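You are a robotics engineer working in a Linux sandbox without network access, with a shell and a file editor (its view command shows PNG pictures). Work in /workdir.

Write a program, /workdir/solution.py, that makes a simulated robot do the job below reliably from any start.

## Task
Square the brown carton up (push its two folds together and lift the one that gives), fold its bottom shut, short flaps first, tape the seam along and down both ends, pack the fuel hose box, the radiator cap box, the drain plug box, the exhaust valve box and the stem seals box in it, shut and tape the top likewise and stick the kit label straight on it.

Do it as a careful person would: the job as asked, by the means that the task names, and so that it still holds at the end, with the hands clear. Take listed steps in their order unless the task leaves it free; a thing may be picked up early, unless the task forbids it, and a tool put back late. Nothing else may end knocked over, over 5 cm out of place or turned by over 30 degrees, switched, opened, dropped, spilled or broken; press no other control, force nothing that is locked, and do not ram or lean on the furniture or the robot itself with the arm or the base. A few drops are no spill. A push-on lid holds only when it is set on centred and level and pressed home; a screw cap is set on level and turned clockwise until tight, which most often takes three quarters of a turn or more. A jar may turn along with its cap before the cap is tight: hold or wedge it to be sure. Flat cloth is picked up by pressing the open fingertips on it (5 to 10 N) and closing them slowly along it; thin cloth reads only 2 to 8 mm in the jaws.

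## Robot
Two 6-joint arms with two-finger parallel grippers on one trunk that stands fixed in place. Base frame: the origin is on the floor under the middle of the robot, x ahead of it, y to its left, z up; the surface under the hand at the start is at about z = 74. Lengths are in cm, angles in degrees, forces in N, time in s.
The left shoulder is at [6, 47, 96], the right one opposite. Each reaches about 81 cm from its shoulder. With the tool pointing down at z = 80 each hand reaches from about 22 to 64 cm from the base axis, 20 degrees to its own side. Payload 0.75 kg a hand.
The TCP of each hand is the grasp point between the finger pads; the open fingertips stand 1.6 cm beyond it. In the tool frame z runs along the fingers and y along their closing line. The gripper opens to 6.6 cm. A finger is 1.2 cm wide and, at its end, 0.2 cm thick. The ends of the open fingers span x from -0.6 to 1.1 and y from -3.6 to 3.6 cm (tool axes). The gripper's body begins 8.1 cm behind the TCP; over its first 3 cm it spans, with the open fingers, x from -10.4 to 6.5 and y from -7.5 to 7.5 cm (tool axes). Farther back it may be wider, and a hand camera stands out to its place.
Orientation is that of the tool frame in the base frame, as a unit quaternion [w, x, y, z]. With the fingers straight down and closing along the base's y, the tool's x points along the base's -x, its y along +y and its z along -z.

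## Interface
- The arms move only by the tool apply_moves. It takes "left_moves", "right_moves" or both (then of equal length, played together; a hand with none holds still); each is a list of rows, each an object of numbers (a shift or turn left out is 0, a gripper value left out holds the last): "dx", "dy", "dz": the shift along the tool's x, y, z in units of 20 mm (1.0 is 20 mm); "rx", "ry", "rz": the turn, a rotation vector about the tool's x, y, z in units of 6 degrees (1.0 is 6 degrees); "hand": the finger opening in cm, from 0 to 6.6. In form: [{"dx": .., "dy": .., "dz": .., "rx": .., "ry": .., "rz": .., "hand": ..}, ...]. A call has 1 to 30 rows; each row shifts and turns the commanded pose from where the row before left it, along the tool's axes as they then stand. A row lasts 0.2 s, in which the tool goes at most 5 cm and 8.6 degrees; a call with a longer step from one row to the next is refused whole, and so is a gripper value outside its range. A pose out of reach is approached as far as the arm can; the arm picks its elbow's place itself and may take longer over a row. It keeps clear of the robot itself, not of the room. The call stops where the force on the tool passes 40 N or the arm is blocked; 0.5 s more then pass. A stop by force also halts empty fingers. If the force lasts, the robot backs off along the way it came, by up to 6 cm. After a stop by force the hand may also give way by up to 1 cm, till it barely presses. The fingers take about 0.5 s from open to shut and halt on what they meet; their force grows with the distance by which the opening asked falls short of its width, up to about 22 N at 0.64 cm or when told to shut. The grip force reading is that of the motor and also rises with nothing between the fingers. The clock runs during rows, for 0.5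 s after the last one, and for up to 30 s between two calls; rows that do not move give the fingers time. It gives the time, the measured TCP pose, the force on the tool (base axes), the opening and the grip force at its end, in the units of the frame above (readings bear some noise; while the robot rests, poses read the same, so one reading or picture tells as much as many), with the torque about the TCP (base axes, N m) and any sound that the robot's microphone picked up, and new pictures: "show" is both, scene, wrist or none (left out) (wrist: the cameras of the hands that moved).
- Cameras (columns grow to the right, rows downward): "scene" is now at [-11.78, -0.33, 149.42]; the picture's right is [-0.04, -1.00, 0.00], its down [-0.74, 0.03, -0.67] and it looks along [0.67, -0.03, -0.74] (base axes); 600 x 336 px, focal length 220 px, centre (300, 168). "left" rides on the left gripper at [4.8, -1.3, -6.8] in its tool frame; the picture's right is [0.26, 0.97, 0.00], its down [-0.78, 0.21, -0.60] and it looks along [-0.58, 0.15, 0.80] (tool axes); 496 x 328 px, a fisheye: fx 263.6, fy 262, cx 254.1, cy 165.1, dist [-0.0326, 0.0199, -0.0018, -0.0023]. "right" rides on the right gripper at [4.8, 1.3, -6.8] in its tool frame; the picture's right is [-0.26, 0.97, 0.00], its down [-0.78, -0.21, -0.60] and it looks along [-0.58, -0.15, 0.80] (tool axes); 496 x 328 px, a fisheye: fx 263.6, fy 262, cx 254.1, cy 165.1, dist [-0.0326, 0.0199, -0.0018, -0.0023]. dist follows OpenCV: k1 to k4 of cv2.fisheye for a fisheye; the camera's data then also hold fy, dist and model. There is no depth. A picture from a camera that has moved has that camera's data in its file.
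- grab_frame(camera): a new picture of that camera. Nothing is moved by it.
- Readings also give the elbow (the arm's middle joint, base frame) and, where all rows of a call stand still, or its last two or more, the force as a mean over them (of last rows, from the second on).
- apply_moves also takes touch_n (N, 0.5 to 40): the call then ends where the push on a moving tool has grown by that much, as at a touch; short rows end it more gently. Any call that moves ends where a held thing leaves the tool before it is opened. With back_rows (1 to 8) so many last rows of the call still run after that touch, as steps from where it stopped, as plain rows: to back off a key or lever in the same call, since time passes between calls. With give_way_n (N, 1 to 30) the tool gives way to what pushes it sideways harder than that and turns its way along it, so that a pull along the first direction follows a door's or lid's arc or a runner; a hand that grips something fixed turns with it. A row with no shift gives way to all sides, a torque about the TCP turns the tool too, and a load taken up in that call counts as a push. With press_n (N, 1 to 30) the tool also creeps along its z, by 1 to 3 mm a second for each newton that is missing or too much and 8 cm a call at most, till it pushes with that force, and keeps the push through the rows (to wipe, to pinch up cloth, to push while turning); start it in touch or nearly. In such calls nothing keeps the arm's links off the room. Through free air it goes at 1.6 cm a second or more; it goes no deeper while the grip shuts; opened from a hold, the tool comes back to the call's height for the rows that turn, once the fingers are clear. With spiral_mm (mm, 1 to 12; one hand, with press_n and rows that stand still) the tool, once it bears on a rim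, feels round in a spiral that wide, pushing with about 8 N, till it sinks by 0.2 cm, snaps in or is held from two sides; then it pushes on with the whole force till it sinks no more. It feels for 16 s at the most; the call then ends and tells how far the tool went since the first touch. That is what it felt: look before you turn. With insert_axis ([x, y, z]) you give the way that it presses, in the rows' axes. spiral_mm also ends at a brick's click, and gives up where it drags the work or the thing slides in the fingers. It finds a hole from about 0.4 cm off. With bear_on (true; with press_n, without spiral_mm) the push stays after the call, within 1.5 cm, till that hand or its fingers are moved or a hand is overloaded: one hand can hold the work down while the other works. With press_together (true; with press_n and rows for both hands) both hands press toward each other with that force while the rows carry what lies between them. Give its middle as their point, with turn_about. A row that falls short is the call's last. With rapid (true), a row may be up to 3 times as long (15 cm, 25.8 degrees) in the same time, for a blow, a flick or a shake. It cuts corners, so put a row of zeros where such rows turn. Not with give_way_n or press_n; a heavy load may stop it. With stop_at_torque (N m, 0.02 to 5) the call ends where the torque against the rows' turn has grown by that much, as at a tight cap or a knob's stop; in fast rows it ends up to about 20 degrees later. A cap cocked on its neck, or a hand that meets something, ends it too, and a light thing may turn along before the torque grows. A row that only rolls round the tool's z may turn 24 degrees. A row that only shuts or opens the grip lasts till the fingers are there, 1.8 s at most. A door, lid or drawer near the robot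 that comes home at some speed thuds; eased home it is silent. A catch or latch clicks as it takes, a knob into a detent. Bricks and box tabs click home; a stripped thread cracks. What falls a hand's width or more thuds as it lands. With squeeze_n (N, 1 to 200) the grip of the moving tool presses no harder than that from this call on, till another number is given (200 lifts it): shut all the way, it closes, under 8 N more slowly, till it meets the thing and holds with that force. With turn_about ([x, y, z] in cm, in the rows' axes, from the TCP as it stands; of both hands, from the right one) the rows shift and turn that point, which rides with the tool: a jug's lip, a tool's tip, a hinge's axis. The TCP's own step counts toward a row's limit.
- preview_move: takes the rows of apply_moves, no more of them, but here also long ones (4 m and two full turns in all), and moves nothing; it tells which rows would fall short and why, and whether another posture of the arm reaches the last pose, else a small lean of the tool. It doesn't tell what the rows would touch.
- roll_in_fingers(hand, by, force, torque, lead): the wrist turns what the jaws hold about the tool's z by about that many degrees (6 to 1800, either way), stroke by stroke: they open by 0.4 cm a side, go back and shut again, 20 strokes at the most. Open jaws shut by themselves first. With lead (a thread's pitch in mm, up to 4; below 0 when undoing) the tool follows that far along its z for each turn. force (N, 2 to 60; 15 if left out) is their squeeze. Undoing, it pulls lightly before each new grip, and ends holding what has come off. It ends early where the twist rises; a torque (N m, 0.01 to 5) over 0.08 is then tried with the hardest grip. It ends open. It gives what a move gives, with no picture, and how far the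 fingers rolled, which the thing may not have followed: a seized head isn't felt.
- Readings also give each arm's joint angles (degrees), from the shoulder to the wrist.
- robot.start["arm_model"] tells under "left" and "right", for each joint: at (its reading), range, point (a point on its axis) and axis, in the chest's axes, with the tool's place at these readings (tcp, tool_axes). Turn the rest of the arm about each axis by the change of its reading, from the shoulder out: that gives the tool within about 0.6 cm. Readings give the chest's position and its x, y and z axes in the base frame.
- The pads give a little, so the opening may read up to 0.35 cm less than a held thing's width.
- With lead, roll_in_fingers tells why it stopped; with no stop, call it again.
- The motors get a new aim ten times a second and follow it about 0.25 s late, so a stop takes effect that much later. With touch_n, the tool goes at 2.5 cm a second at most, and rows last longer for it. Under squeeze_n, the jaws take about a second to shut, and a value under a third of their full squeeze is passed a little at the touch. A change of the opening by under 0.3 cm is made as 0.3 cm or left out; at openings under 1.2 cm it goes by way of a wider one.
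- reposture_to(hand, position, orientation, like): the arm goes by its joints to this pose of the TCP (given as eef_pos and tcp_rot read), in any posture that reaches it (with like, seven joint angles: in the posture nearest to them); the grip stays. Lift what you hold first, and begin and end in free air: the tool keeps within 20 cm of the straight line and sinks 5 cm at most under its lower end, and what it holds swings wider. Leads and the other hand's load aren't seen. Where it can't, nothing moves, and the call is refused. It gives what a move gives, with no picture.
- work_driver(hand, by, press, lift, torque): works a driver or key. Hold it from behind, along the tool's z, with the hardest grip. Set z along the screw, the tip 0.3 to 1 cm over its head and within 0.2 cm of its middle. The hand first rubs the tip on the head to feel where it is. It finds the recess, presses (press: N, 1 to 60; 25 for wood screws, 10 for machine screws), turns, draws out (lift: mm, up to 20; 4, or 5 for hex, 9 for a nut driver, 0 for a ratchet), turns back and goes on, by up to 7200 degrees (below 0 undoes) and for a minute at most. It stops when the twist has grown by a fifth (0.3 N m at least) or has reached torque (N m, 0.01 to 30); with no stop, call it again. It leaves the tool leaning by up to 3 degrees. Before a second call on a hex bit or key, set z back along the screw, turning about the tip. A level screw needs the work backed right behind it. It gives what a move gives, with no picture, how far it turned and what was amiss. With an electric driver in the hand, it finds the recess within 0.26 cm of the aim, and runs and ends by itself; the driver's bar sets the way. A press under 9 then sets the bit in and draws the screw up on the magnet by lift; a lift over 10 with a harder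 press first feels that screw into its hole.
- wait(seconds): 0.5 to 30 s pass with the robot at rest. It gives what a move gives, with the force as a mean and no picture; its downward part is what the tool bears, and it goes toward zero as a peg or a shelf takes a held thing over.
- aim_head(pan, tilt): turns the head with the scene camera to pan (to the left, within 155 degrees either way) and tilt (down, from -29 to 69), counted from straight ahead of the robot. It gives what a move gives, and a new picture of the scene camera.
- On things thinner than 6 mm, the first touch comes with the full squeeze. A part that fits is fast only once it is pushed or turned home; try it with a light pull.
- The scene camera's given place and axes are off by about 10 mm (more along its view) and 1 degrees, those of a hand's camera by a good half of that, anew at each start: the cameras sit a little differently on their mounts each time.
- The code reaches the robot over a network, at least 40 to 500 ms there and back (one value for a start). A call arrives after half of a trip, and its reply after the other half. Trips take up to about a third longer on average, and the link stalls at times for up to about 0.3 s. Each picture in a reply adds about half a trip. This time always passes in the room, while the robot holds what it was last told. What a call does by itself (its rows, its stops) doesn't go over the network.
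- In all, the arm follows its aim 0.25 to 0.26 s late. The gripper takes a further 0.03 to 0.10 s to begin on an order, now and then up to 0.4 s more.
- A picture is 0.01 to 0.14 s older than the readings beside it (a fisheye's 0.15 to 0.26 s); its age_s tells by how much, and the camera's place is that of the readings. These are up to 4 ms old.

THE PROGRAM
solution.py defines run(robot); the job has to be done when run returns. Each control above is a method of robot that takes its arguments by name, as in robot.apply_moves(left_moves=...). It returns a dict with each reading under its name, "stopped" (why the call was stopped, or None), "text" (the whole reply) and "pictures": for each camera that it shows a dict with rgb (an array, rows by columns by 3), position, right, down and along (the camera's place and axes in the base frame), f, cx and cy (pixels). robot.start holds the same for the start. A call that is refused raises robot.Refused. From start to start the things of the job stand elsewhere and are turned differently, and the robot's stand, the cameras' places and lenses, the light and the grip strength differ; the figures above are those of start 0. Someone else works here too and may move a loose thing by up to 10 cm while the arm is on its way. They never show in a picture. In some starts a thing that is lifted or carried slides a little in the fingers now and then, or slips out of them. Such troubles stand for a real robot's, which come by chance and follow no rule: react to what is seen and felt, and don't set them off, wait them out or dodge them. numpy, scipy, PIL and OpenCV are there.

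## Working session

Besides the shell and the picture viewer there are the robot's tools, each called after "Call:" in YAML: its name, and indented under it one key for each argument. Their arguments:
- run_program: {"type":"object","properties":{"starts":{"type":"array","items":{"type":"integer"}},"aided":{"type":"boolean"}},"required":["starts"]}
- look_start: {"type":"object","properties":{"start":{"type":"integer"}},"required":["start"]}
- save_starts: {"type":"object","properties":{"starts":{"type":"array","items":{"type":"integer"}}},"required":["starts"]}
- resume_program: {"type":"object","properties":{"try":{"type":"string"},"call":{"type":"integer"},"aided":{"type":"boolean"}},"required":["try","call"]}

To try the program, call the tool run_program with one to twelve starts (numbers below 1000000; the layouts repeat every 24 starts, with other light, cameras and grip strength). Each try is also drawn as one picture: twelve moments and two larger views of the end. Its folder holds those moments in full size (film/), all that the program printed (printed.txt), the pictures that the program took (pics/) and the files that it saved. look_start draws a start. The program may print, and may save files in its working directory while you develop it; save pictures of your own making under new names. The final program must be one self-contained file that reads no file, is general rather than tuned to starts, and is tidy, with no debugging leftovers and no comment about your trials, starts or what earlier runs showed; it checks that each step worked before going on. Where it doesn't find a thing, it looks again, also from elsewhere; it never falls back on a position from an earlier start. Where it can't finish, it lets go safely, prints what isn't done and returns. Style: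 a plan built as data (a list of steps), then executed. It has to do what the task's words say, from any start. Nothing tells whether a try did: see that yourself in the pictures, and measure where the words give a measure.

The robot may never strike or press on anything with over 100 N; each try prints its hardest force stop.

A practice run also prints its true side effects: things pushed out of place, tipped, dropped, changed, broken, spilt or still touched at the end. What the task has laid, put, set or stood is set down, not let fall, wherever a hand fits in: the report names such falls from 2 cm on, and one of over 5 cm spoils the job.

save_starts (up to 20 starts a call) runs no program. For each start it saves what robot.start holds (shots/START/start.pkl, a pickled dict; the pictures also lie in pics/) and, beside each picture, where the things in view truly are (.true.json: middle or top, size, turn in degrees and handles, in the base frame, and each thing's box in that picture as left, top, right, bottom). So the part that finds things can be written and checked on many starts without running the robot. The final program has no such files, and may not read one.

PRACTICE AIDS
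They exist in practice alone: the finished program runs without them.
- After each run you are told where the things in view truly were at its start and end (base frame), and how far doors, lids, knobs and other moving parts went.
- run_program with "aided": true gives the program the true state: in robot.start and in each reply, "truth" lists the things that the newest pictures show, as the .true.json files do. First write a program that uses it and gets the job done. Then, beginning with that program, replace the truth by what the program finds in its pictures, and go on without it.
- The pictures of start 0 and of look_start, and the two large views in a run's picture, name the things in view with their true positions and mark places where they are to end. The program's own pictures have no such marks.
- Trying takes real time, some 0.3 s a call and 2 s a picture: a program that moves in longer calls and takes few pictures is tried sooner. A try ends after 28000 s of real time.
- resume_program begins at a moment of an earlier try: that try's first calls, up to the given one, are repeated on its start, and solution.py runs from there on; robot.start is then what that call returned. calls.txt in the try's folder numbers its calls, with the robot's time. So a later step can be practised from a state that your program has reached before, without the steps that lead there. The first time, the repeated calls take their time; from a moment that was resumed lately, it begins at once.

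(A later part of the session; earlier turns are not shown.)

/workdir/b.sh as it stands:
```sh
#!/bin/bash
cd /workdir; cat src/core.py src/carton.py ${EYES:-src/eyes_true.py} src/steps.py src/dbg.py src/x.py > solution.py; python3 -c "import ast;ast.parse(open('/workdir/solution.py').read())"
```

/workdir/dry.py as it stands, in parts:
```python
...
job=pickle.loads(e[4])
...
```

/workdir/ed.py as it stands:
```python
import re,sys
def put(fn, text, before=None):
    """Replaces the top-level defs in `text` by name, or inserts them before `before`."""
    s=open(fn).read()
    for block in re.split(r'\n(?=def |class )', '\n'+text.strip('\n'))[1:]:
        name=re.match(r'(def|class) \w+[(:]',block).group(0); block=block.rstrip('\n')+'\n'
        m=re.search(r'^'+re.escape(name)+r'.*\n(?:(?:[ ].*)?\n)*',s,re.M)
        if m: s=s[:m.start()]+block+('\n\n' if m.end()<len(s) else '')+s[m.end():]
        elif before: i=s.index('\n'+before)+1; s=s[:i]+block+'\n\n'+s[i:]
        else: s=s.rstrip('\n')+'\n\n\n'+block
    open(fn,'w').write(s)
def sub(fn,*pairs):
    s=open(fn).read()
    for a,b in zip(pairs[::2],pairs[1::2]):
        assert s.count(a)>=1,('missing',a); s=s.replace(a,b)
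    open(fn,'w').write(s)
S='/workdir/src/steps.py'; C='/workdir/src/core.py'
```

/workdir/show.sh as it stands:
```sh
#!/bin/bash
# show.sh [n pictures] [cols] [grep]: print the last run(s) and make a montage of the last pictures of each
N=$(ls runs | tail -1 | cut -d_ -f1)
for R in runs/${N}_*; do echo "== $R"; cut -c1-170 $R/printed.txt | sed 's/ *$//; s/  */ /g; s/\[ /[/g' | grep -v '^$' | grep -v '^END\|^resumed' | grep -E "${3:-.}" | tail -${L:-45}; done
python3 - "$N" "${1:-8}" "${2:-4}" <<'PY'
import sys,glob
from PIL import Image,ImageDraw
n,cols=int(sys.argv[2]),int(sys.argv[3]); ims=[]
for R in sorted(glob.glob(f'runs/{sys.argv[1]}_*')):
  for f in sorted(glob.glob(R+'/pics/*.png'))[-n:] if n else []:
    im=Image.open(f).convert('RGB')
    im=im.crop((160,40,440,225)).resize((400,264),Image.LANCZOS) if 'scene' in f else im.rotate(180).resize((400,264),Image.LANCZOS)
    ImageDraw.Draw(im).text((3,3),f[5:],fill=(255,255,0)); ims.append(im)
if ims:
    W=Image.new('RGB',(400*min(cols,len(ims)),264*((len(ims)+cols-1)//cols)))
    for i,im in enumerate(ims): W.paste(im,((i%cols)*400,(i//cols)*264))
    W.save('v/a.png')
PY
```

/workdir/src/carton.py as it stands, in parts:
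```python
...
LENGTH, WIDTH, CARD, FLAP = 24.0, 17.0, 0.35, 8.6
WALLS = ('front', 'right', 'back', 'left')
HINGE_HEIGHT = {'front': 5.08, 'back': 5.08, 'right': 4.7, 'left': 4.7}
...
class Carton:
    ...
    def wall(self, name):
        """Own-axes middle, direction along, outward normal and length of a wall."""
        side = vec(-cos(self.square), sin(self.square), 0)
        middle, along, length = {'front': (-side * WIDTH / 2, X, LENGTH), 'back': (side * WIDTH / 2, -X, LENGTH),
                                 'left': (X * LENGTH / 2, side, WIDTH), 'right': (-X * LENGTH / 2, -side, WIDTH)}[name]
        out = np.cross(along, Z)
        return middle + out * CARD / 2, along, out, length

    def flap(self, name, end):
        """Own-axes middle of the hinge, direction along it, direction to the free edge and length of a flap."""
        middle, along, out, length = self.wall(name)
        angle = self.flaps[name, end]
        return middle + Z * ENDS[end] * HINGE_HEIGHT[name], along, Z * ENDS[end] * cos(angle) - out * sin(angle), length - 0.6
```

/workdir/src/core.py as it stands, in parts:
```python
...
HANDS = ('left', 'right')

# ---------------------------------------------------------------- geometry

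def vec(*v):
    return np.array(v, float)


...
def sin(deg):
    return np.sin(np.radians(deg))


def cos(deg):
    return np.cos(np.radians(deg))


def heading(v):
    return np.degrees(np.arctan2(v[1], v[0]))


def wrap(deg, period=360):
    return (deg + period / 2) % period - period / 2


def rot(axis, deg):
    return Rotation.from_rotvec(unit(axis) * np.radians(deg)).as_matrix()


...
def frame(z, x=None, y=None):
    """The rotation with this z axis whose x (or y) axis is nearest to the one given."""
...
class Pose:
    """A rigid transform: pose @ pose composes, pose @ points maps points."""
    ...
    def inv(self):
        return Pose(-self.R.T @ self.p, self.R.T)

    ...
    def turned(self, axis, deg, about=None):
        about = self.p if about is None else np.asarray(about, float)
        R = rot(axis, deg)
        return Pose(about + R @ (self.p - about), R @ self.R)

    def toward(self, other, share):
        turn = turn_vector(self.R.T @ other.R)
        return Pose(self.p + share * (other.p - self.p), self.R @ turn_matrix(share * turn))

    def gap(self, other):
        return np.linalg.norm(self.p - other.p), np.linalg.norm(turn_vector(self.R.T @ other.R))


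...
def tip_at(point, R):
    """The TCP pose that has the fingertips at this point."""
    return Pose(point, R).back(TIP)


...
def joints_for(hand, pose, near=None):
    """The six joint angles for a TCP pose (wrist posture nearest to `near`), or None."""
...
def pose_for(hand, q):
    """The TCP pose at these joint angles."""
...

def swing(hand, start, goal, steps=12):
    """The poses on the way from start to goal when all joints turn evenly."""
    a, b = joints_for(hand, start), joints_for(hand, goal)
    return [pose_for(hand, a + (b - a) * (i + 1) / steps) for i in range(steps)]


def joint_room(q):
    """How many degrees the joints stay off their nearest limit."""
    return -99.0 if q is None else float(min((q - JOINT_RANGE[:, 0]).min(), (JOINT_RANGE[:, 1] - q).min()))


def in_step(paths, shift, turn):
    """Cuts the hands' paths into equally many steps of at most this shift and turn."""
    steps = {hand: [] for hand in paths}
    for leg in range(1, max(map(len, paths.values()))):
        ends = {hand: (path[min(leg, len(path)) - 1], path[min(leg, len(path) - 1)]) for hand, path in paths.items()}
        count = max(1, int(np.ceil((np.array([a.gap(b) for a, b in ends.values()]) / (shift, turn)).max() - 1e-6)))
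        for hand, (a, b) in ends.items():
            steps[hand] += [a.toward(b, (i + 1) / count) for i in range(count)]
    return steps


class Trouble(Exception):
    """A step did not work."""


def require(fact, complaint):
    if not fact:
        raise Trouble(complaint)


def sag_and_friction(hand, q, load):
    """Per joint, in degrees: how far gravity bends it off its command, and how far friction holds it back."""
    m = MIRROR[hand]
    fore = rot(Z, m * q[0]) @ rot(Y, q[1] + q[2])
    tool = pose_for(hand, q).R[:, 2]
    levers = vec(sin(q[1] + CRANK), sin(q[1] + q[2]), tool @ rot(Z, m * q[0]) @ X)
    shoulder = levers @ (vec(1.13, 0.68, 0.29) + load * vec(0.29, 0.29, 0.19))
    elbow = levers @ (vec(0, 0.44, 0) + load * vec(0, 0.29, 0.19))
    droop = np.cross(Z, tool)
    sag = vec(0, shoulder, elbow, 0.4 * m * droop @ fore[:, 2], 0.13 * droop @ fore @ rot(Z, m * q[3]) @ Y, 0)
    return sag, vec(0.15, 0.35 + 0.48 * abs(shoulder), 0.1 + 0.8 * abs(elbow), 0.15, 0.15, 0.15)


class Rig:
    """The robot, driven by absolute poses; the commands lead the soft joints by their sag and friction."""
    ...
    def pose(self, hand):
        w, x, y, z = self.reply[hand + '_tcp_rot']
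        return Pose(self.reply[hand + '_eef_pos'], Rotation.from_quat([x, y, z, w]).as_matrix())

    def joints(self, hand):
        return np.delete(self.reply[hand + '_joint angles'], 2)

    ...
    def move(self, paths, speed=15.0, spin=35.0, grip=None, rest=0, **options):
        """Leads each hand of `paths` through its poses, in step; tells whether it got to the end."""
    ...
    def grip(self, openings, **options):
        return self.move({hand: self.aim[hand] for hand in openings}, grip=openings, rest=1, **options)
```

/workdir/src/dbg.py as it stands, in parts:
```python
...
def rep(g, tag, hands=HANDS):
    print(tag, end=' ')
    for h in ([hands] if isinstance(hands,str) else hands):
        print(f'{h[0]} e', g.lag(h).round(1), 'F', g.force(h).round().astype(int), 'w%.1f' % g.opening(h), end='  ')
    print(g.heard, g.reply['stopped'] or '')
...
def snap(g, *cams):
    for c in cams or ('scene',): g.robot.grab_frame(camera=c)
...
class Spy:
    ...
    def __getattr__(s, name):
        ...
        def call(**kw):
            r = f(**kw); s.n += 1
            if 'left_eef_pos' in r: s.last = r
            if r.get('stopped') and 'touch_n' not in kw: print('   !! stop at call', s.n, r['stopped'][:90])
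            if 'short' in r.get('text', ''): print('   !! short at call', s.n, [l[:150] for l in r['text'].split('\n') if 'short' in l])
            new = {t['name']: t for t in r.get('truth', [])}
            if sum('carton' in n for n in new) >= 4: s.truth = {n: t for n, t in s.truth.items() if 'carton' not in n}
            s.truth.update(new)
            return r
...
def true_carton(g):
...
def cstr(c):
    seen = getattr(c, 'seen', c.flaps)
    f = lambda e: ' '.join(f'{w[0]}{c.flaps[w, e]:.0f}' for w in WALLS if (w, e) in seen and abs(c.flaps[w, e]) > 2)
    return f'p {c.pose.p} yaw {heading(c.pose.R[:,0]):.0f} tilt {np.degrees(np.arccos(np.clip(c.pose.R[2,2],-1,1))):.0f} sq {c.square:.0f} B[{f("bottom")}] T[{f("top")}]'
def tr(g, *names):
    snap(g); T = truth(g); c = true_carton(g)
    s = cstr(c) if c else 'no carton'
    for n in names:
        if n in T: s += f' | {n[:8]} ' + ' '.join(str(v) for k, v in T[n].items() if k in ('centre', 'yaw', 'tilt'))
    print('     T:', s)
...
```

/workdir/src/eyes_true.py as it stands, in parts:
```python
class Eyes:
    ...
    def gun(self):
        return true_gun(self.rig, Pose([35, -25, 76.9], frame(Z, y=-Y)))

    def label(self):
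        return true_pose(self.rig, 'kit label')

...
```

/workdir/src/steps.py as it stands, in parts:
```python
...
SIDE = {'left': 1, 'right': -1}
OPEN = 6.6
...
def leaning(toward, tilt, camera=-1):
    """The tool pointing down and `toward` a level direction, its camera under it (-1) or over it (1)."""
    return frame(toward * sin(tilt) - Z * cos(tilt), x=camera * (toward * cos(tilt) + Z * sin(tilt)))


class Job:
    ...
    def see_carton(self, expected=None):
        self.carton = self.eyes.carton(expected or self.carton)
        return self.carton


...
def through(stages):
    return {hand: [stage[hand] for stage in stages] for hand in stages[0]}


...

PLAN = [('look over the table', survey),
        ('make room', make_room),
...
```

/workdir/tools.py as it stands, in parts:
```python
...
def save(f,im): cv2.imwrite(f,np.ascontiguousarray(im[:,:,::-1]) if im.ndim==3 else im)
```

Call:
resume_program:
  try: "059_start6"
  call: 54
  aided: true

```text
start 6: the program ran to its end; ended at 160 s after 34 calls; force stops 0; side effects: none; picture: runs/061_start6/film.png
truly, at the start (base frame, cm): brown carton middle [43.5, -1.5, 74.2], turned -90.0 degrees; fuel hose box middle [44.0, 20.5, 76.0], turned -93.0 degrees; brown carton inside top [39.0, -1.5, 82.8], turned -90.0 degrees; radiator cap box middle [34.8, 38.8, 76.0], turned -96.0 degrees; drain plug box middle [62.0, 18.9, 75.3], turned -63.0 degrees; exhaust valve box middle [52.5, 25.9, 75.4], turned 75.0 degrees; stem seals box middle [42.1, 39.4, 75.1], turned 74.0 degrees; kit label middle [58.5, -50.5, 81.5], turned -90.0 degrees; brown carton back bottom flap middle [34.1, -18.5, 75.2], turned to 0.0 degrees (shut 90.0, open 0.0); brown carton front bottom flap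 middle [34.1, -1.5, 74.2], turned to 0.0 degrees (shut 90.0, open 0.0); brown carton back wall middle [43.5, -18.5, 75.2], turned to 178.0 degrees (shut 90.0, open 0.0); brown carton left bottom flap middle [34.5, 2.0, 74.9], turned to 0.0 degrees (shut 90.0, open 0.0); brown carton left wall middle [43.5, 2.0, 74.9], turned to 2.0 degrees (shut 90.0, open 0.0); brown carton back top flap middle [52.9, -18.5, 75.2], turned to 0.0 degrees (shut 90.0, open 0.0); brown carton front top flap middle [52.9, -1.5, 74.2], turned to 0.0 degrees (shut 90.0, open 0.0); brown carton left top flap middle [52.5, 2.0, 74.9], turned to 0.0 degrees (shut 90.0, open 0.0)
truly, at the end (base frame, cm): brown carton middle [26.6, 0.5, 87.6], turned -87.0 degrees; fuel hose box middle [33.9, 52.2, 76.0], turned -90.0 degrees; brown carton inside top [35.3, 1.0, 92.1], turned -87.0 degrees; radiator cap box middle [34.8, 38.8, 76.0], turned -96.0 degrees; drain plug box middle [60.0, 48.6, 75.3], turned -89.0 degrees; exhaust valve box middle [47.8, 56.1, 75.4], turned -178.0 degrees; stem seals box middle [42.1, 39.4, 75.1], turned 74.0 degrees; kit label middle [58.5, -50.5, 81.5], turned -90.0 degrees; brown carton left bottom flap middle [34.6, 13.1, 96.6], turned to -2.5 degrees (shut 90.0, open 0.0); brown carton right bottom flap middle [35.9, -11.7, 96.6], turned to -4.3 degrees (shut 90.0, open 0.0); brown carton left wall middle [34.6, 12.9, 87.6], turned to 88.3 degrees (shut 90.0, open 0.0); brown carton right wall middle [36.0, -11.4, 87.6], turned to 88.3 degrees (shut 90.0, open 0.0); brown carton front bottom flap middle [26.6, 0.5, 97.0], turned to -0.0 degrees (shut 90.0, open 0.0); brown carton back bottom flap middle [44.0, 1.0, 97.0], turned to -1.2 degrees (shut 90.0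, open 0.0); brown carton back wall middle [44.0, 1.0, 87.6], turned to 91.7 degrees (shut 90.0, open 0.0); brown carton left top flap middle [34.6, 13.0, 78.7], turned to -0.5 degrees (shut 90.0, open 0.0)
truly, parts that move: brown carton back bottom flap turns from 90 (shut) to 0 (open) degrees: 0 at the start, -8.2 to 0 on the way, -1.2 at the end; brown carton front bottom flap turns from 90 (shut) to 0 (open) degrees: 0 at the start, 0 to 0 on the way, -0 at the end; brown carton back wall turns from 90 (shut) to 0 (open) degrees: 178 at the start, 47.9 to 178 on the way, 91.7 at the end; brown carton left bottom flap turns from 90 (shut) to 0 (open) degrees: 0 at the start, -14.5 to 0 on the way, -2.5 at the end; brown carton left wall turns from 90 (shut) to 0 (open) degrees: 2 at the start, 2 to 132.1 on the way, 88.3 at the end; brown carton back top flap turns from 90 (shut) to 0 (open) degrees: 0 at the start, 0 to 0 on the way, -0 at the end; brown carton front top flap turns from 90 (shut) to 0 (open) degrees: 0 at the start, 0 to 0.1 on the way, 0.1 at the end; brown carton left top flap turns from 90 (shut) to 0 (open) degrees: 0 at the start, -0.5 to 0 on the way, -0.5 at the end
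```

```bash
cd /workdir && ./show.sh 0
```

```text
== runs/061_start6
 T: p [44. -0.5 78.5] yaw 92 tilt 90 sq 29 B[] T[]
in l e [-0. 0.1 0.3] F [-2 4 2] w6.6
 T: p [44. -0.5 78.5] yaw 92 tilt 90 sq 29 B[] T[]
 T: p [45.8 -0.4 80.3] yaw 96 tilt 93 sq 38 B[] T[]
grip l e [-0.1 -0.1 0.3] F [1 -4 1] w0.3
 T: p [46. 0. 81.2] yaw 96 tilt 100 sq 35 B[b-8] T[]
 T: p [39.2 0.4 86.9] yaw 95 tilt 122 sq 50 B[] T[]
 T: p [36.4 -0. 89.6] yaw 96 tilt 150 sq 52 B[b-2] T[]
 T: p [35.9 0.1 89. ] yaw 95 tilt 171 sq 50 B[b-2] T[]
 T: p [35.7 0. 88.1] yaw 95 tilt 177 sq 49 B[b-2] T[]
@72 t132 stand it on its head
 T: p [35.7 0.3 87.6] yaw 94 tilt 180 sq 49 B[] T[]
over l e [-0.3 -0.2 -0.1] F [3 -8 1] w0.3 r e [-0.1 0.4 0.1] F [-5 -1 -2] w0.3
 T: p [35.2 0. 88. ] yaw 93 tilt 179 sq 125 B[r-17 l-14] T[]
 T: p [35.3 0.5 87.6] yaw 93 tilt 180 sq 82 B[r-4 l-2] T[]
over l e [-0. -0. 0.1] F [3 -2 0] w0.3 r e [0.2 -0.1 -0. ] F [-4 -5 -2] w0.3
 T: p [35.2 0.2 87.7] yaw 94 tilt 179 sq 132 B[r-15 l-13] T[]
@88 t160 true it up
```

```bash
cd /workdir && cat > /tmp/e.py <<'EOF'
from ed import *
s=open(S).read()
s=s[:s.index('PLAN = [')]
s+='''OUTWARD = {('left', 'short'): X, ('right', 'short'): -X, ('left', 'long'): -Y, ('right', 'long'): Y}


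def deck(carton):
    """The level frame between the upper long hinges of the standing carton, its x toward the left hand's end."""
    return Pose(carton.pose.p + HINGE_HEIGHT['front'] * Z, rot(Z, 120 + wrap(heading(carton.pose.R[:, 0]) - 120, 180)))


def on_flap(hand, kind, angle, radius, off=0.5):
    """The point, in the deck's axes, this far from a flap's hinge and off its outer face."""
    out = OUTWARD[hand, kind]
    hinge = out * (LENGTH + CARD) / 2 - CARD * Z if kind == 'short' else out * (WIDTH + CARD) / 2
    return hinge + radius * (Z * cos(angle) - out * sin(angle)) + off * (out * cos(angle) + Z * sin(angle))


def folding_short(hand, angle, off=0.3):
    """The open jaws astride a short wall, the inner finger on its flap."""
    tilt, radius = (np.interp(angle, (-45, 20, 60, 120), stages) for stages in ((55, 35, 30, 12), (6.5, 6, 5, 4.6)))
    R = rot(X, -15) @ rot(Y, SIDE[hand] * tilt) @ frame(-Z, x=Y)
    return tip_at(on_flap(hand, 'short', angle, radius, off) - 2 * Y + R[:, 1] * SIDE[hand] * OPEN / 2, R)


def fold_short_flaps(job, end):
    rig = job.rig
    carton = job.see_carton()
    top, first = deck(carton), min(carton.flaps[wall, end] for wall in HANDS)
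    start = {hand: top @ folding_short(hand, first, 5) for hand in HANDS}
    rig.move({hand: [start[hand] + vec(0, 3 * s, 8), start[hand] + 3 * s * Y] for hand, s in SIDE.items()}, grip=dict.fromkeys(HANDS, OPEN))
    rig.move({hand: [top @ folding_short(hand, angle) for angle in np.linspace(first, 100, 8)] for hand in HANDS}, speed=8); rep(rig, 100); tr(rig)
    pinch = top @ tip_at([-LENGTH / 2 + 0.7, -2, -4.2], folding_short('right', 120).R)
    rig.move({'right': [top @ folding_short('right', 120), pinch]}, speed=6); tr(rig)
    rig.grip({'right': 1.9}, squeeze_n=200); rep(rig, 'pinch', 'right'); tr(rig)
    rig.grip({'right': OPEN})
    rig.move({hand: [top @ folding_short(hand, angle, 2) for angle in (90, 60, 30)] for hand in HANDS})
    carton.flaps.update({(wall, end): 45.0 if (top.inv() @ carton.pose @ carton.wall(wall)[0])[0] > 0 else 90.0 for wall in HANDS})
    job.see_carton()


def shift_carton(job, goal):
    """Slides the standing carton between both hands' fingertips."""
    rig = job.rig
    here = deck(job.see_carton())
    there = Pose([*goal.p[:2], here.p[2]], goal.R)

    def hands(top, gap):
        lag = rot(Z, (90 - heading(top.R[:, 0])) * 0.4)
        return {hand: top @ tip_at([s * (LENGTH / 2 + CARD + gap), 0, -6], leaning(lag @ X * -s, 50)) for hand, s in SIDE.items()}
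    rig.move({hand: [pose + 12 * Z, pose] for hand, pose in hands(here, 3).items()}, grip=dict.fromkeys(HANDS, 0))
    rig.move(through([hands(here.toward(there, share), -0.7) for share in np.linspace(0, 1, 7)]), speed=6); rep(rig, 'shift')
    rig.move({hand: [pose, pose + 12 * Z] for hand, pose in hands(there, 2.5).items()}, speed=10)
    job.carton.pose = there @ here.inv() @ job.carton.pose


def turn_for_taping(job):
    shift_carton(job, Pose([35, max(-8, job.gun.p[1] + 18, job.label.p[1] + 24), 0], rot(Z, 143)))


def folding_long(hand, angle, off=0.5):
    tilt = np.interp(angle, (-40, 10), (55, 40))
    return tip_at(on_flap(hand, 'long', angle, 6, off), leaning(-OUTWARD[hand, 'long'], tilt))


def astride_seam(height):
    return tip_at([8, 0, height], leaning(-X, 45))


def fold_long_flaps(job, end):
    rig = job.rig
    carton = job.see_carton()
    top, first = deck(carton), min(carton.flaps[wall, end] for wall in ('front', 'back'))

    def holding_short(angle, radius, off):
        return top @ tip_at(on_flap('left', 'short', angle, radius, off) - 4.3 * Y, leaning(-X, 48))

    def fold(hand):
        start = top @ folding_long(hand, first, 5)
        aside = top @ Pose(folding_long(hand, first, 6).p + 17 * SIDE[hand] * X, top.R.T @ rig.aim[hand].toward(start, 0.6).R)
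        rig.move({hand: [aside, start]})
        rig.move({hand: [top @ folding_long(hand, angle) for angle in np.linspace(first, 100, 8)]}, speed=8); rep(rig, 'fold'); tr(rig)
    rig.move({'left': [holding_short(20, 6, 4), holding_short(50, 4.5, 1), holding_short(90, 2.8, 0.5), holding_short(90, 2.8, -2.3)]}, speed=8)
    rep(rig, 'bar', 'left'); tr(rig)
    fold('right')
    rig.move({'left': [holding_short(90, 2.8, 2), holding_short(90, -4, 4)]})
    top = deck(job.see_carton())
    fold('left')
    rig.move({'left': top @ tip_at([5, -3.3, 0.6], leaning(Y, 40))}, speed=8); tr(rig)
    rig.move({'left': top @ (astride_seam(0.6) + -3.3 * Y)}, speed=8); tr(rig)
    rig.move({'left': top @ astride_seam(1)}, grip={'left': OPEN}, speed=6)
    rig.move({'left': top @ astride_seam(-1.5)}, speed=5); rep(rig, 'hold')
    rig.move({'right': rig.aim['right'] + vec(0, -12, 10)})
    carton.flaps.update({(wall, end): 90.0 for wall in WALLS})
    job.see_carton(carton)


PLAN = [('look over the table', survey),
        ('make room', make_room),
        ('slide the flat carton', slide_flat),
        ('push its folds together', break_open),
        ('stand it on its head', stand_up),
        ('true it up', true_up),
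        ('fold the short bottom flaps', fold_short_flaps, 'bottom'),
        ('turn it for taping', turn_for_taping),
        ('fold the long bottom flaps', fold_long_flaps, 'bottom')]
'''
open(S,'w').write(s)
EOF
python3 /tmp/e.py; ./b.sh; ./dry.py 061 88
```

```text
DRY FAIL turn it for taping the left hand cannot reach [27.  4. 88.] [  64.1   14.8  125.1  176.2    9.8 -176.8] ['turn_for_taping:611 shift_carton(job, Pose([35, max(-8, job.gun.p[1] + 18, job.label.p[1] ', 'shift_carton:605 rig.move(through([hands(here.toward(there, share), -0.7) for share in ']
```

```bash
cd /workdir && cat > /tmp/e.py <<'EOF'
from ed import *
s=open(C).read()
i=s.index('class Trouble'); j=s.index('def sag_and_friction')
blk=s[i:j]; s=s[:i]+s[j:]
k=s.index('# ---------------------------------------------------------------- geometry'); s=s[:k]+blk+s[k:]
open(C,'w').write(s)
put(C,'''
def swing(hand, start, goal, steps=12):
    """The poses on the way from start to goal when all joints turn evenly."""
    a, b = joints_for(hand, start), joints_for(hand, goal)
    require(a is not None and b is not None, f'the {hand} hand cannot reach {np.round(goal.p)}')
    return [pose_for(hand, a + (b - a) * (i + 1) / steps) for i in range(steps)]

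def eased(hand, path):
    """The same straight legs, with wide turns made the way that suits the wrist's joints."""
    poses = []
    for start, goal in zip(path, path[1:]):
        line = [start.toward(goal, (i + 1) / 8) for i in range(8)]
        wide = start.gap(goal)[1] > 25
        poses.append([Pose(at.p, turn.R) for at, turn in zip(line, swing(hand, start, goal, 8))] if wide else [goal])
    return poses

def in_step(paths, shift, turn):
    """Cuts the hands' paths into equally many steps of at most this shift and turn."""
    steps = {hand: [] for hand in paths}
    for leg in range(1, max(map(len, paths.values()))):
        ends = {hand: (path[min(leg, len(path)) - 1], path[min(leg, len(path) - 1)]) for hand, path in paths.items()}
        count = max(1, int(np.ceil((np.array([a.gap(b) for a, b in ends.values()]) / (shift, turn)).max() - 1e-6)))
        for hand, (a, b) in ends.items():
            line = [a.toward(b, (i + 1) / count) for i in range(count)]
            turns = swing(hand, a, b, count) if a.gap(b)[1] > 25 else line
            steps[hand] += [Pose(at.p, turned.R) for at, turned in zip(line, turns)]
    return steps
''','def joint_room')
s=open(C).read(); import re
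s=re.sub(r'def eased.*?\n\n\n','',s,flags=re.S,count=1); open(C,'w').write(s)
sub(C,'''"""Cuts the hands' paths into equally many steps of at most this shift and turn."""''','''"""Cuts the hands' paths into equally many short steps; wide turns go the way that suits the wrist's joints."""''')
sub(S,"""        lag = rot(Z, (90 - heading(top.R[:, 0])) * 0.4)
        return {hand: top @ tip_at([s * (LENGTH / 2 + CARD + gap), 0, -6], leaning(lag @ X * -s, 50)) for hand, s in SIDE.items()}""",
"""        tools = {'left': leaning(-X, 27), 'right': leaning(rot(Z, (90 - heading(top.R[:, 0])) * 0.4) @ X, 45)}
        return {hand: top @ tip_at([s * (LENGTH / 2 + CARD + gap), 0, -5], tools[hand]) for hand, s in SIDE.items()}""")
EOF
python3 /tmp/e.py; ./b.sh; ./dry.py 061 88
```

```text
dry ok
```

Call:
resume_program:
  try: "061_start6"
  call: 88
  aided: true

```text
start 6: the program ran to its end; ended at 215 s after 34 calls; force stops 0; side effects: kit carton back bottom is still touched; picture: runs/062_start6/film.png
truly, at the start (base frame, cm): brown carton middle [43.5, -1.5, 74.2], turned -90.0 degrees; fuel hose box middle [44.0, 20.5, 76.0], turned -93.0 degrees; brown carton inside top [39.0, -1.5, 82.8], turned -90.0 degrees; radiator cap box middle [34.8, 38.8, 76.0], turned -96.0 degrees; drain plug box middle [62.0, 18.9, 75.3], turned -63.0 degrees; exhaust valve box middle [52.5, 25.9, 75.4], turned 75.0 degrees; stem seals box middle [42.1, 39.4, 75.1], turned 74.0 degrees; kit label middle [58.5, -50.5, 81.5], turned -90.0 degrees; brown carton back bottom flap middle [34.1, -18.5, 75.2], turned to 0.0 degrees (shut 90.0, open 0.0); brown carton front bottom flap middle [34.1, -1.5, 74.2], turned to 0.0 degrees (shut 90.0, open 0.0);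 brown carton back wall middle [43.5, -18.5, 75.2], turned to 178.0 degrees (shut 90.0, open 0.0); brown carton left bottom flap middle [34.5, 2.0, 74.9], turned to 0.0 degrees (shut 90.0, open 0.0); brown carton left wall middle [43.5, 2.0, 74.9], turned to 2.0 degrees (shut 90.0, open 0.0); brown carton back top flap middle [52.9, -18.5, 75.2], turned to 0.0 degrees (shut 90.0, open 0.0); brown carton front top flap middle [52.9, -1.5, 74.2], turned to 0.0 degrees (shut 90.0, open 0.0); brown carton left top flap middle [52.5, 2.0, 74.9], turned to 0.0 degrees (shut 90.0, open 0.0)
truly, at the end (base frame, cm): brown carton middle [44.9, -5.7, 87.6], turned -13.0 degrees; fuel hose box middle [33.9, 52.2, 76.0], turned -90.0 degrees; brown carton inside top [46.8, 2.8, 92.1], turned -13.0 degrees; radiator cap box middle [34.8, 38.8, 76.0], turned -96.0 degrees; drain plug box middle [60.0, 48.6, 75.3], turned -89.0 degrees; exhaust valve box middle [47.8, 56.1, 75.4], turned -178.0 degrees; stem seals box middle [42.1, 39.4, 75.1], turned 74.0 degrees; kit label middle [58.5, -50.5, 81.5], turned -90.0 degrees; brown carton back bottom flap middle [48.8, 10.7, 97.0], turned to 6.9 degrees (shut 90.0, open 0.0); brown carton back wall middle [48.9, 11.2, 87.6], turned to 90.8 degrees (shut 90.0, open 0.0); brown carton front bottom flap middle [45.0, -5.6, 97.0], turned to 1.2 degrees (shut 90.0, open 0.0); brown carton left bottom flap middle [39.0, 4.5, 93.8], turned to 69.3 degrees (shut 90.0, open 0.0); brown carton right bottom flap middle [54.7, 1.1, 92.7], turned to 84.4 degrees (shut 90.0, open 0.0); brown carton left wall middle [35.1, 5.4, 87.6], turned to 89.2 degrees (shut 90.0, open 0.0); brown carton back top flap middle [49.0, 11.3, 78.3], turned to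 -1.9 degrees (shut 90.0, open 0.0); brown carton right wall middle [58.8, 0.1, 87.6], turned to 89.2 degrees (shut 90.0, open 0.0)
truly, parts that move: brown carton back bottom flap turns from 90 (shut) to 0 (open) degrees: 0 at the start, -8.2 to 9.4 on the way, 6.9 at the end; brown carton front bottom flap turns from 90 (shut) to 0 (open) degrees: 0 at the start, -0.2 to 6.1 on the way, 1.2 at the end; brown carton back wall turns from 90 (shut) to 0 (open) degrees: 178 at the start, 47.9 to 178 on the way, 90.8 at the end; brown carton left bottom flap turns from 90 (shut) to 0 (open) degrees: 0 at the start, -14.5 to 117.7 on the way, 69.3 at the end; brown carton left wall turns from 90 (shut) to 0 (open) degrees: 2 at the start, 2 to 132.1 on the way, 89.2 at the end; brown carton back top flap turns from 90 (shut) to 0 (open) degrees: 0 at the start, -1.9 to 1 on the way, -1.9 at the end; brown carton front top flap turns from 90 (shut) to 0 (open) degrees: 0 at the start, 0 to 14.7 on the way, 8.6 at the end; brown carton left top flap turns from 90 (shut) to 0 (open) degrees: 0 at the start, -0.6 to 0 on the way, -0.6 at the end
```

```bash
cd /workdir && ./show.sh 12
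```

```text
== runs/062_start6
 T: p [35.3 0.8 87.6] yaw 93 tilt 180 sq 88 B[r-4 l-2] T[]
100 l e [0.1 -0.4 1.1] F [-2 1 5] w6.6 r e [0.1 0.6 1. ] F [-2 -1 3] w6.6
 T: p [35.2 0.8 87.6] yaw 93 tilt 180 sq 88 B[r86 l85] T[]
 T: p [35.1 0.8 87.6] yaw 93 tilt 180 sq 88 B[r128 l87] T[]
 !! stop at call 95 stopped in row 2 (right hand): the held thing left the tool; the commanded pose is now the
pinch r e [0. 0. 0.] F [1 1 1] w1.9 stopped in row 2 (right hand): the held thing left the tool; the commanded pose is now the measured one
 T: p [35.2 0.4 87.6] yaw 92 tilt 180 sq 88 B[r157 l88] T[]
 T: p [35.2 -0.3 87.6] yaw 92 tilt 180 sq 88 B[r100 l50] T[]
@99 t172 fold the short bottom flaps
 T: p [35.2 -0.3 87.6] yaw 92 tilt 180 sq 88 B[r100 l50] T[]
shift l e [0.2 -0.2 1. ] F [0 5 1] w0.0 r e [0.2 0.3 1.1] F [-7 -2 0] w0.0
@103 t183 turn it for taping
 T: p [43.4 -0.3 87.6] yaw 135 tilt 180 sq 88 B[r94 l50] T[]
bar l e [0.4 -0.3 1.6] F [0 -1 3] w0.0
 T: p [42.2 0.9 88.9] yaw 135 tilt 173 sq 88 B[r87 l114] T[]
fold l e [0.4 -0.1 1.4] F [0 2 4] w0.0 r e [0.3 -0.1 1.3] F [0 -1 3] w0.0
 T: p [46.8 4.9 87.6] yaw 163 tilt 180 sq 88 B[r87 l118] T[]
 T: p [46.9 4.9 87.6] yaw 162 tilt 180 sq 88 B[r85 l84] T[]
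fold l e [3.7 4.1 1.7] F [11 18 7] w0.0 r e [0.1 -0.7 0.4] F [-9 -14 2] w0.0
 T: p [48.3 3.7 88. ] yaw 150 tilt 174 sq 88 B[r85 l70] T[f15]
 T: p [46.1 4.6 88.2] yaw 164 tilt 175 sq 92 B[f6 r84 l69] T[f7]
 !! stop at call 117 stopped in row 17 (left hand): the arm was blocked (hand on something outside); the comman
 T: p [46. 4.7 88. ] yaw 166 tilt 177 sq 89 B[f5 r84 b6 l69] T[f4]
 !! stop at call 119 stopped in row 6 (left hand): the arm was blocked (hand on something outside); the command
 !! stop at call 120 stopped in row 11 (left hand): the arm was blocked (hand on something outside); the comman
hold l e [0. 0. 0.] F [-2 4 5] w6.4 r e [0. 0. 0.] F [0 -3 2] w0.0 stopped in row 11 (left hand): the arm was blocked (hand on something outside); the commanded po
 T: p [46.9 2.8 87.6] yaw 167 tilt 180 sq 89 B[r84 b7 l69] T[]
@122 t215 fold the long bottom flaps
```

```bash
cd /workdir && cat > film.sh <<'EOF'
#!/bin/bash
# film.sh RUN frames... : montage of film frames
R=$(ls -d runs/$1*|head -1); shift
python3 - $R "$@" <<'PY'
import sys,glob
from PIL import Image,ImageDraw
fs=sorted(glob.glob(sys.argv[1]+'/film/*.png')); fs=[fs[int(i)] for i in sys.argv[2:]] or fs
cols=min(3,len(fs)); W=Image.new('RGB',(400*cols,260*((len(fs)+cols-1)//cols)))
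for i,f in enumerate(fs):
    im=Image.open(f).convert('RGB').crop((150,85,490,306)).resize((400,260),Image.LANCZOS); ImageDraw.Draw(im).text((3,3),f[-11:],fill=(255,255,0)); W.paste(im,((i%cols)*400,(i//cols)*260))
W.save('v/a.png')
PY
EOF
chmod +x film.sh; ./film.sh 062 3 4 5; sed -n 100,106p runs/062*/calls.txt | cut -c1-200
```

```text
100 171.9 s grab_frame
101 176.0 s apply_moves
102 180.8 s apply_moves
103 183.0 s apply_moves
104 183.1 s grab_frame
105 188.1 s apply_moves
106 188.2 s grab_frame
```

View /workdir/v/a.png

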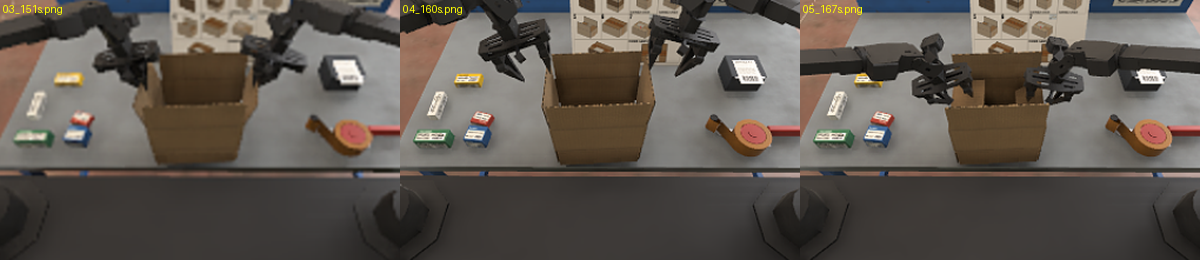

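```bash
cd /workdir && cat >> src/dbg.py <<'EOF'
TRACE = {}
_move = Rig.move
def _traced(s, paths, **k):
    who = [l.name for l in traceback.extract_stack() if l.name in TRACE]
    if not who or k.get('rest'): return _move(s, paths, **k)
    every = TRACE[who[-1]]; paths = {h: p if isinstance(p, list) else [p] for h, p in paths.items()}
    for i in range(0, max(map(len, paths.values())), every):
        part = {h: p[i:i + every] for h, p in paths.items() if len(p) > i}
        ok = _move(s, part, **k); hd = s.heard; snap(s); c = true_carton(s)
        print(f'#{s.robot.n}', ' '.join(f'{h[0]}{s.lag(h).round(1)}' for h in part), hd, watch(s, c))
        if not ok: return False
    return True
Rig.move = _traced
def watch(g, c): return cstr(c) if c else ''
EOF
sed -i "s/r\['stopped'\]\[:90\]/r['stopped'][11:75]/; s/\[l\[:150\] for l in/[l[-110:] for l in/" src/dbg.py
cat > src/x.py <<'EOF'
UNTIL='fold the long'; TRACE={'shift_carton':2}
EOF
./b.sh
```

```text
(no output)
```

Call:
resume_program:
  try: "062_start6"
  call: 99
  aided: true

```text
start 6: the program ran to its end; ended at 186 s after 13 calls; force stops 0; side effects: none; picture: runs/063_start6/film.png
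truly, at the start (base frame, cm): brown carton middle [43.5, -1.5, 74.2], turned -90.0 degrees; fuel hose box middle [44.0, 20.5, 76.0], turned -93.0 degrees; brown carton inside top [39.0, -1.5, 82.8], turned -90.0 degrees; radiator cap box middle [34.8, 38.8, 76.0], turned -96.0 degrees; drain plug box middle [62.0, 18.9, 75.3], turned -63.0 degrees; exhaust valve box middle [52.5, 25.9, 75.4], turned 75.0 degrees; stem seals box middle [42.1, 39.4, 75.1], turned 74.0 degrees; kit label middle [58.5, -50.5, 81.5], turned -90.0 degrees; brown carton back bottom flap middle [34.1, -18.5, 75.2], turned to 0.0 degrees (shut 90.0, open 0.0); brown carton front bottom flap middle [34.1, -1.5, 74.2], turned to 0.0 degrees (shut 90.0, open 0.0); brown carton back wall middle [43.5, -18.5, 75.2], turned to 178.0 degrees (shut 90.0, open 0.0); brown carton left bottom flap middle [34.5, 2.0, 74.9], turned to 0.0 degrees (shut 90.0, open 0.0); brown carton left wall middle [43.5, 2.0, 74.9], turned to 2.0 degrees (shut 90.0, open 0.0); brown carton back top flap middle [52.9, -18.5, 75.2], turned to 0.0 degrees (shut 90.0, open 0.0); brown carton front top flap middle [52.9, -1.5, 74.2], turned to 0.0 degrees (shut 90.0, open 0.0); brown carton left top flap middle [52.5, 2.0, 74.9], turned to 0.0 degrees (shut 90.0, open 0.0)
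truly, at the end (base frame, cm): brown carton middle [37.0, -6.3, 87.6], turned -44.0 degrees; fuel hose box middle [33.9, 52.2, 76.0], turned -90.0 degrees; brown carton inside top [43.1, -0.1, 92.1], turned -44.0 degrees; radiator cap box middle [34.8, 38.8, 76.0], turned -96.0 degrees; exhaust valve box middle [47.8, 56.1, 75.4], turned -178.0 degrees; stem seals box middle [42.1, 39.4, 75.1], turned 74.0 degrees; kit label middle [58.5, -50.5, 81.5], turned -90.0 degrees; brown carton right bottom flap middle [49.1, -5.7, 91.9], turned to 95.5 degrees (shut 90.0, open 0.0); brown carton left bottom flap middle [36.9, 5.8, 95.1], turned to 49.7 degrees (shut 90.0, open 0.0); brown carton front bottom flap middle [37.0, -6.3, 97.0], turned to -0.2 degrees (shut 90.0, open 0.0); brown carton right wall middle [52.1, -8.8, 87.6], turned to 87.7 degrees (shut 90.0, open 0.0); brown carton left wall middle [34.6, 8.2, 87.6], turned to 87.7 degrees (shut 90.0, open 0.0); brown carton back bottom flap middle [49.7, 5.7, 97.0], turned to -1.2 degrees (shut 90.0, open 0.0); brown carton right top flap middle [52.0, -8.8, 78.7], turned to 0.4 degrees (shut 90.0, open 0.0); brown carton left top flap middle [34.6, 8.3, 78.7], turned to -0.5 degrees (shut 90.0, open 0.0); brown carton back wall middle [49.6, 5.7, 87.6], turned to 92.3 degrees (shut 90.0, open 0.0)
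truly, parts that move: brown carton back bottom flap turns from 90 (shut) to 0 (open) degrees: 0 at the start, -1.2 to 0 on the way, -1.2 at the end; brown carton front bottom flap turns from 90 (shut) to 0 (open) degrees: 0 at the start, -0.2 to 0 on the way, -0.2 at the end; brown carton back wall turns from 90 (shut) to 0 (open) degrees: 178 at the start, 91.7 to 178 on the way, 92.3 at the end; brown carton left bottom flap turns from 90 (shut) to 0 (open) degrees: 0 at the start, -2.5 to 88.3 on the way, 49.7 at the end; brown carton left wall turns from 90 (shut) to 0 (open) degrees: 2 at the start, 2 to 88.3 on the way, 87.7 at the end; brown carton back top flap turns from 90 (shut) to 0 (open) degrees: 0 at the start, 0 to 0 on the way, 0 at the end; brown carton front top flap turns from 90 (shut) to 0 (open) degrees: 0 at the start, 0 to 0.8 on the way, 0.8 at the end; brown carton left top flap turns from 90 (shut) to 0 (open) degrees: 0 at the start, -0.5 to 0 on the way, -0.5 at the end
```

```bash
cd /workdir && ./show.sh 6 3
```

```text
== runs/063_start6
 T: p [35.2 -0.3 87.6] yaw 92 tilt 180 sq 88 B[r100 l50] T[]
#102 l[0.2 -0.3 1.1] r[0.4 0.2 1.1] p [35.2 -0.3 87.6] yaw 92 tilt 180 sq 88 B[r100 l50] T[]
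#104 l[0.2 0.7 0.1] r[1.1 -0.8 0.7] p [37.3 -1.5 87.8] yaw 106 tilt 179 sq 88 B[r99 l50] T[]
#106 l[-0.2 0.3 0.4] r[1.2 -0.7 0.9] p [40.9 -1.6 87.7] yaw 123 tilt 179 sq 88 B[r99 l50] T[]
#108 l[0.2 -0.3 1. ] r[0.3 0.3 1.1] p [43. -0.5 87.6] yaw 134 tilt 180 sq 88 B[r96 l50] T[]
#110 l[0.2 -0.3 1. ] r[0.3 0.3 1.1] p [43.3 -0.3 87.6] yaw 135 tilt 180 sq 88 B[r96 l50] T[]
shift l e [0.2 -0.3 1. ] F [-1 5 0] w0.0 r e [0.3 0.3 1.1] F [-6 -2 1] w0.0
#112 l[-0.1 -0.1 0.8] r[0.1 0. 0.9] p [43.3 -0.3 87.6] yaw 136 tilt 180 sq 88 B[r96 l50] T[]
@112 t186 turn it for taping
```

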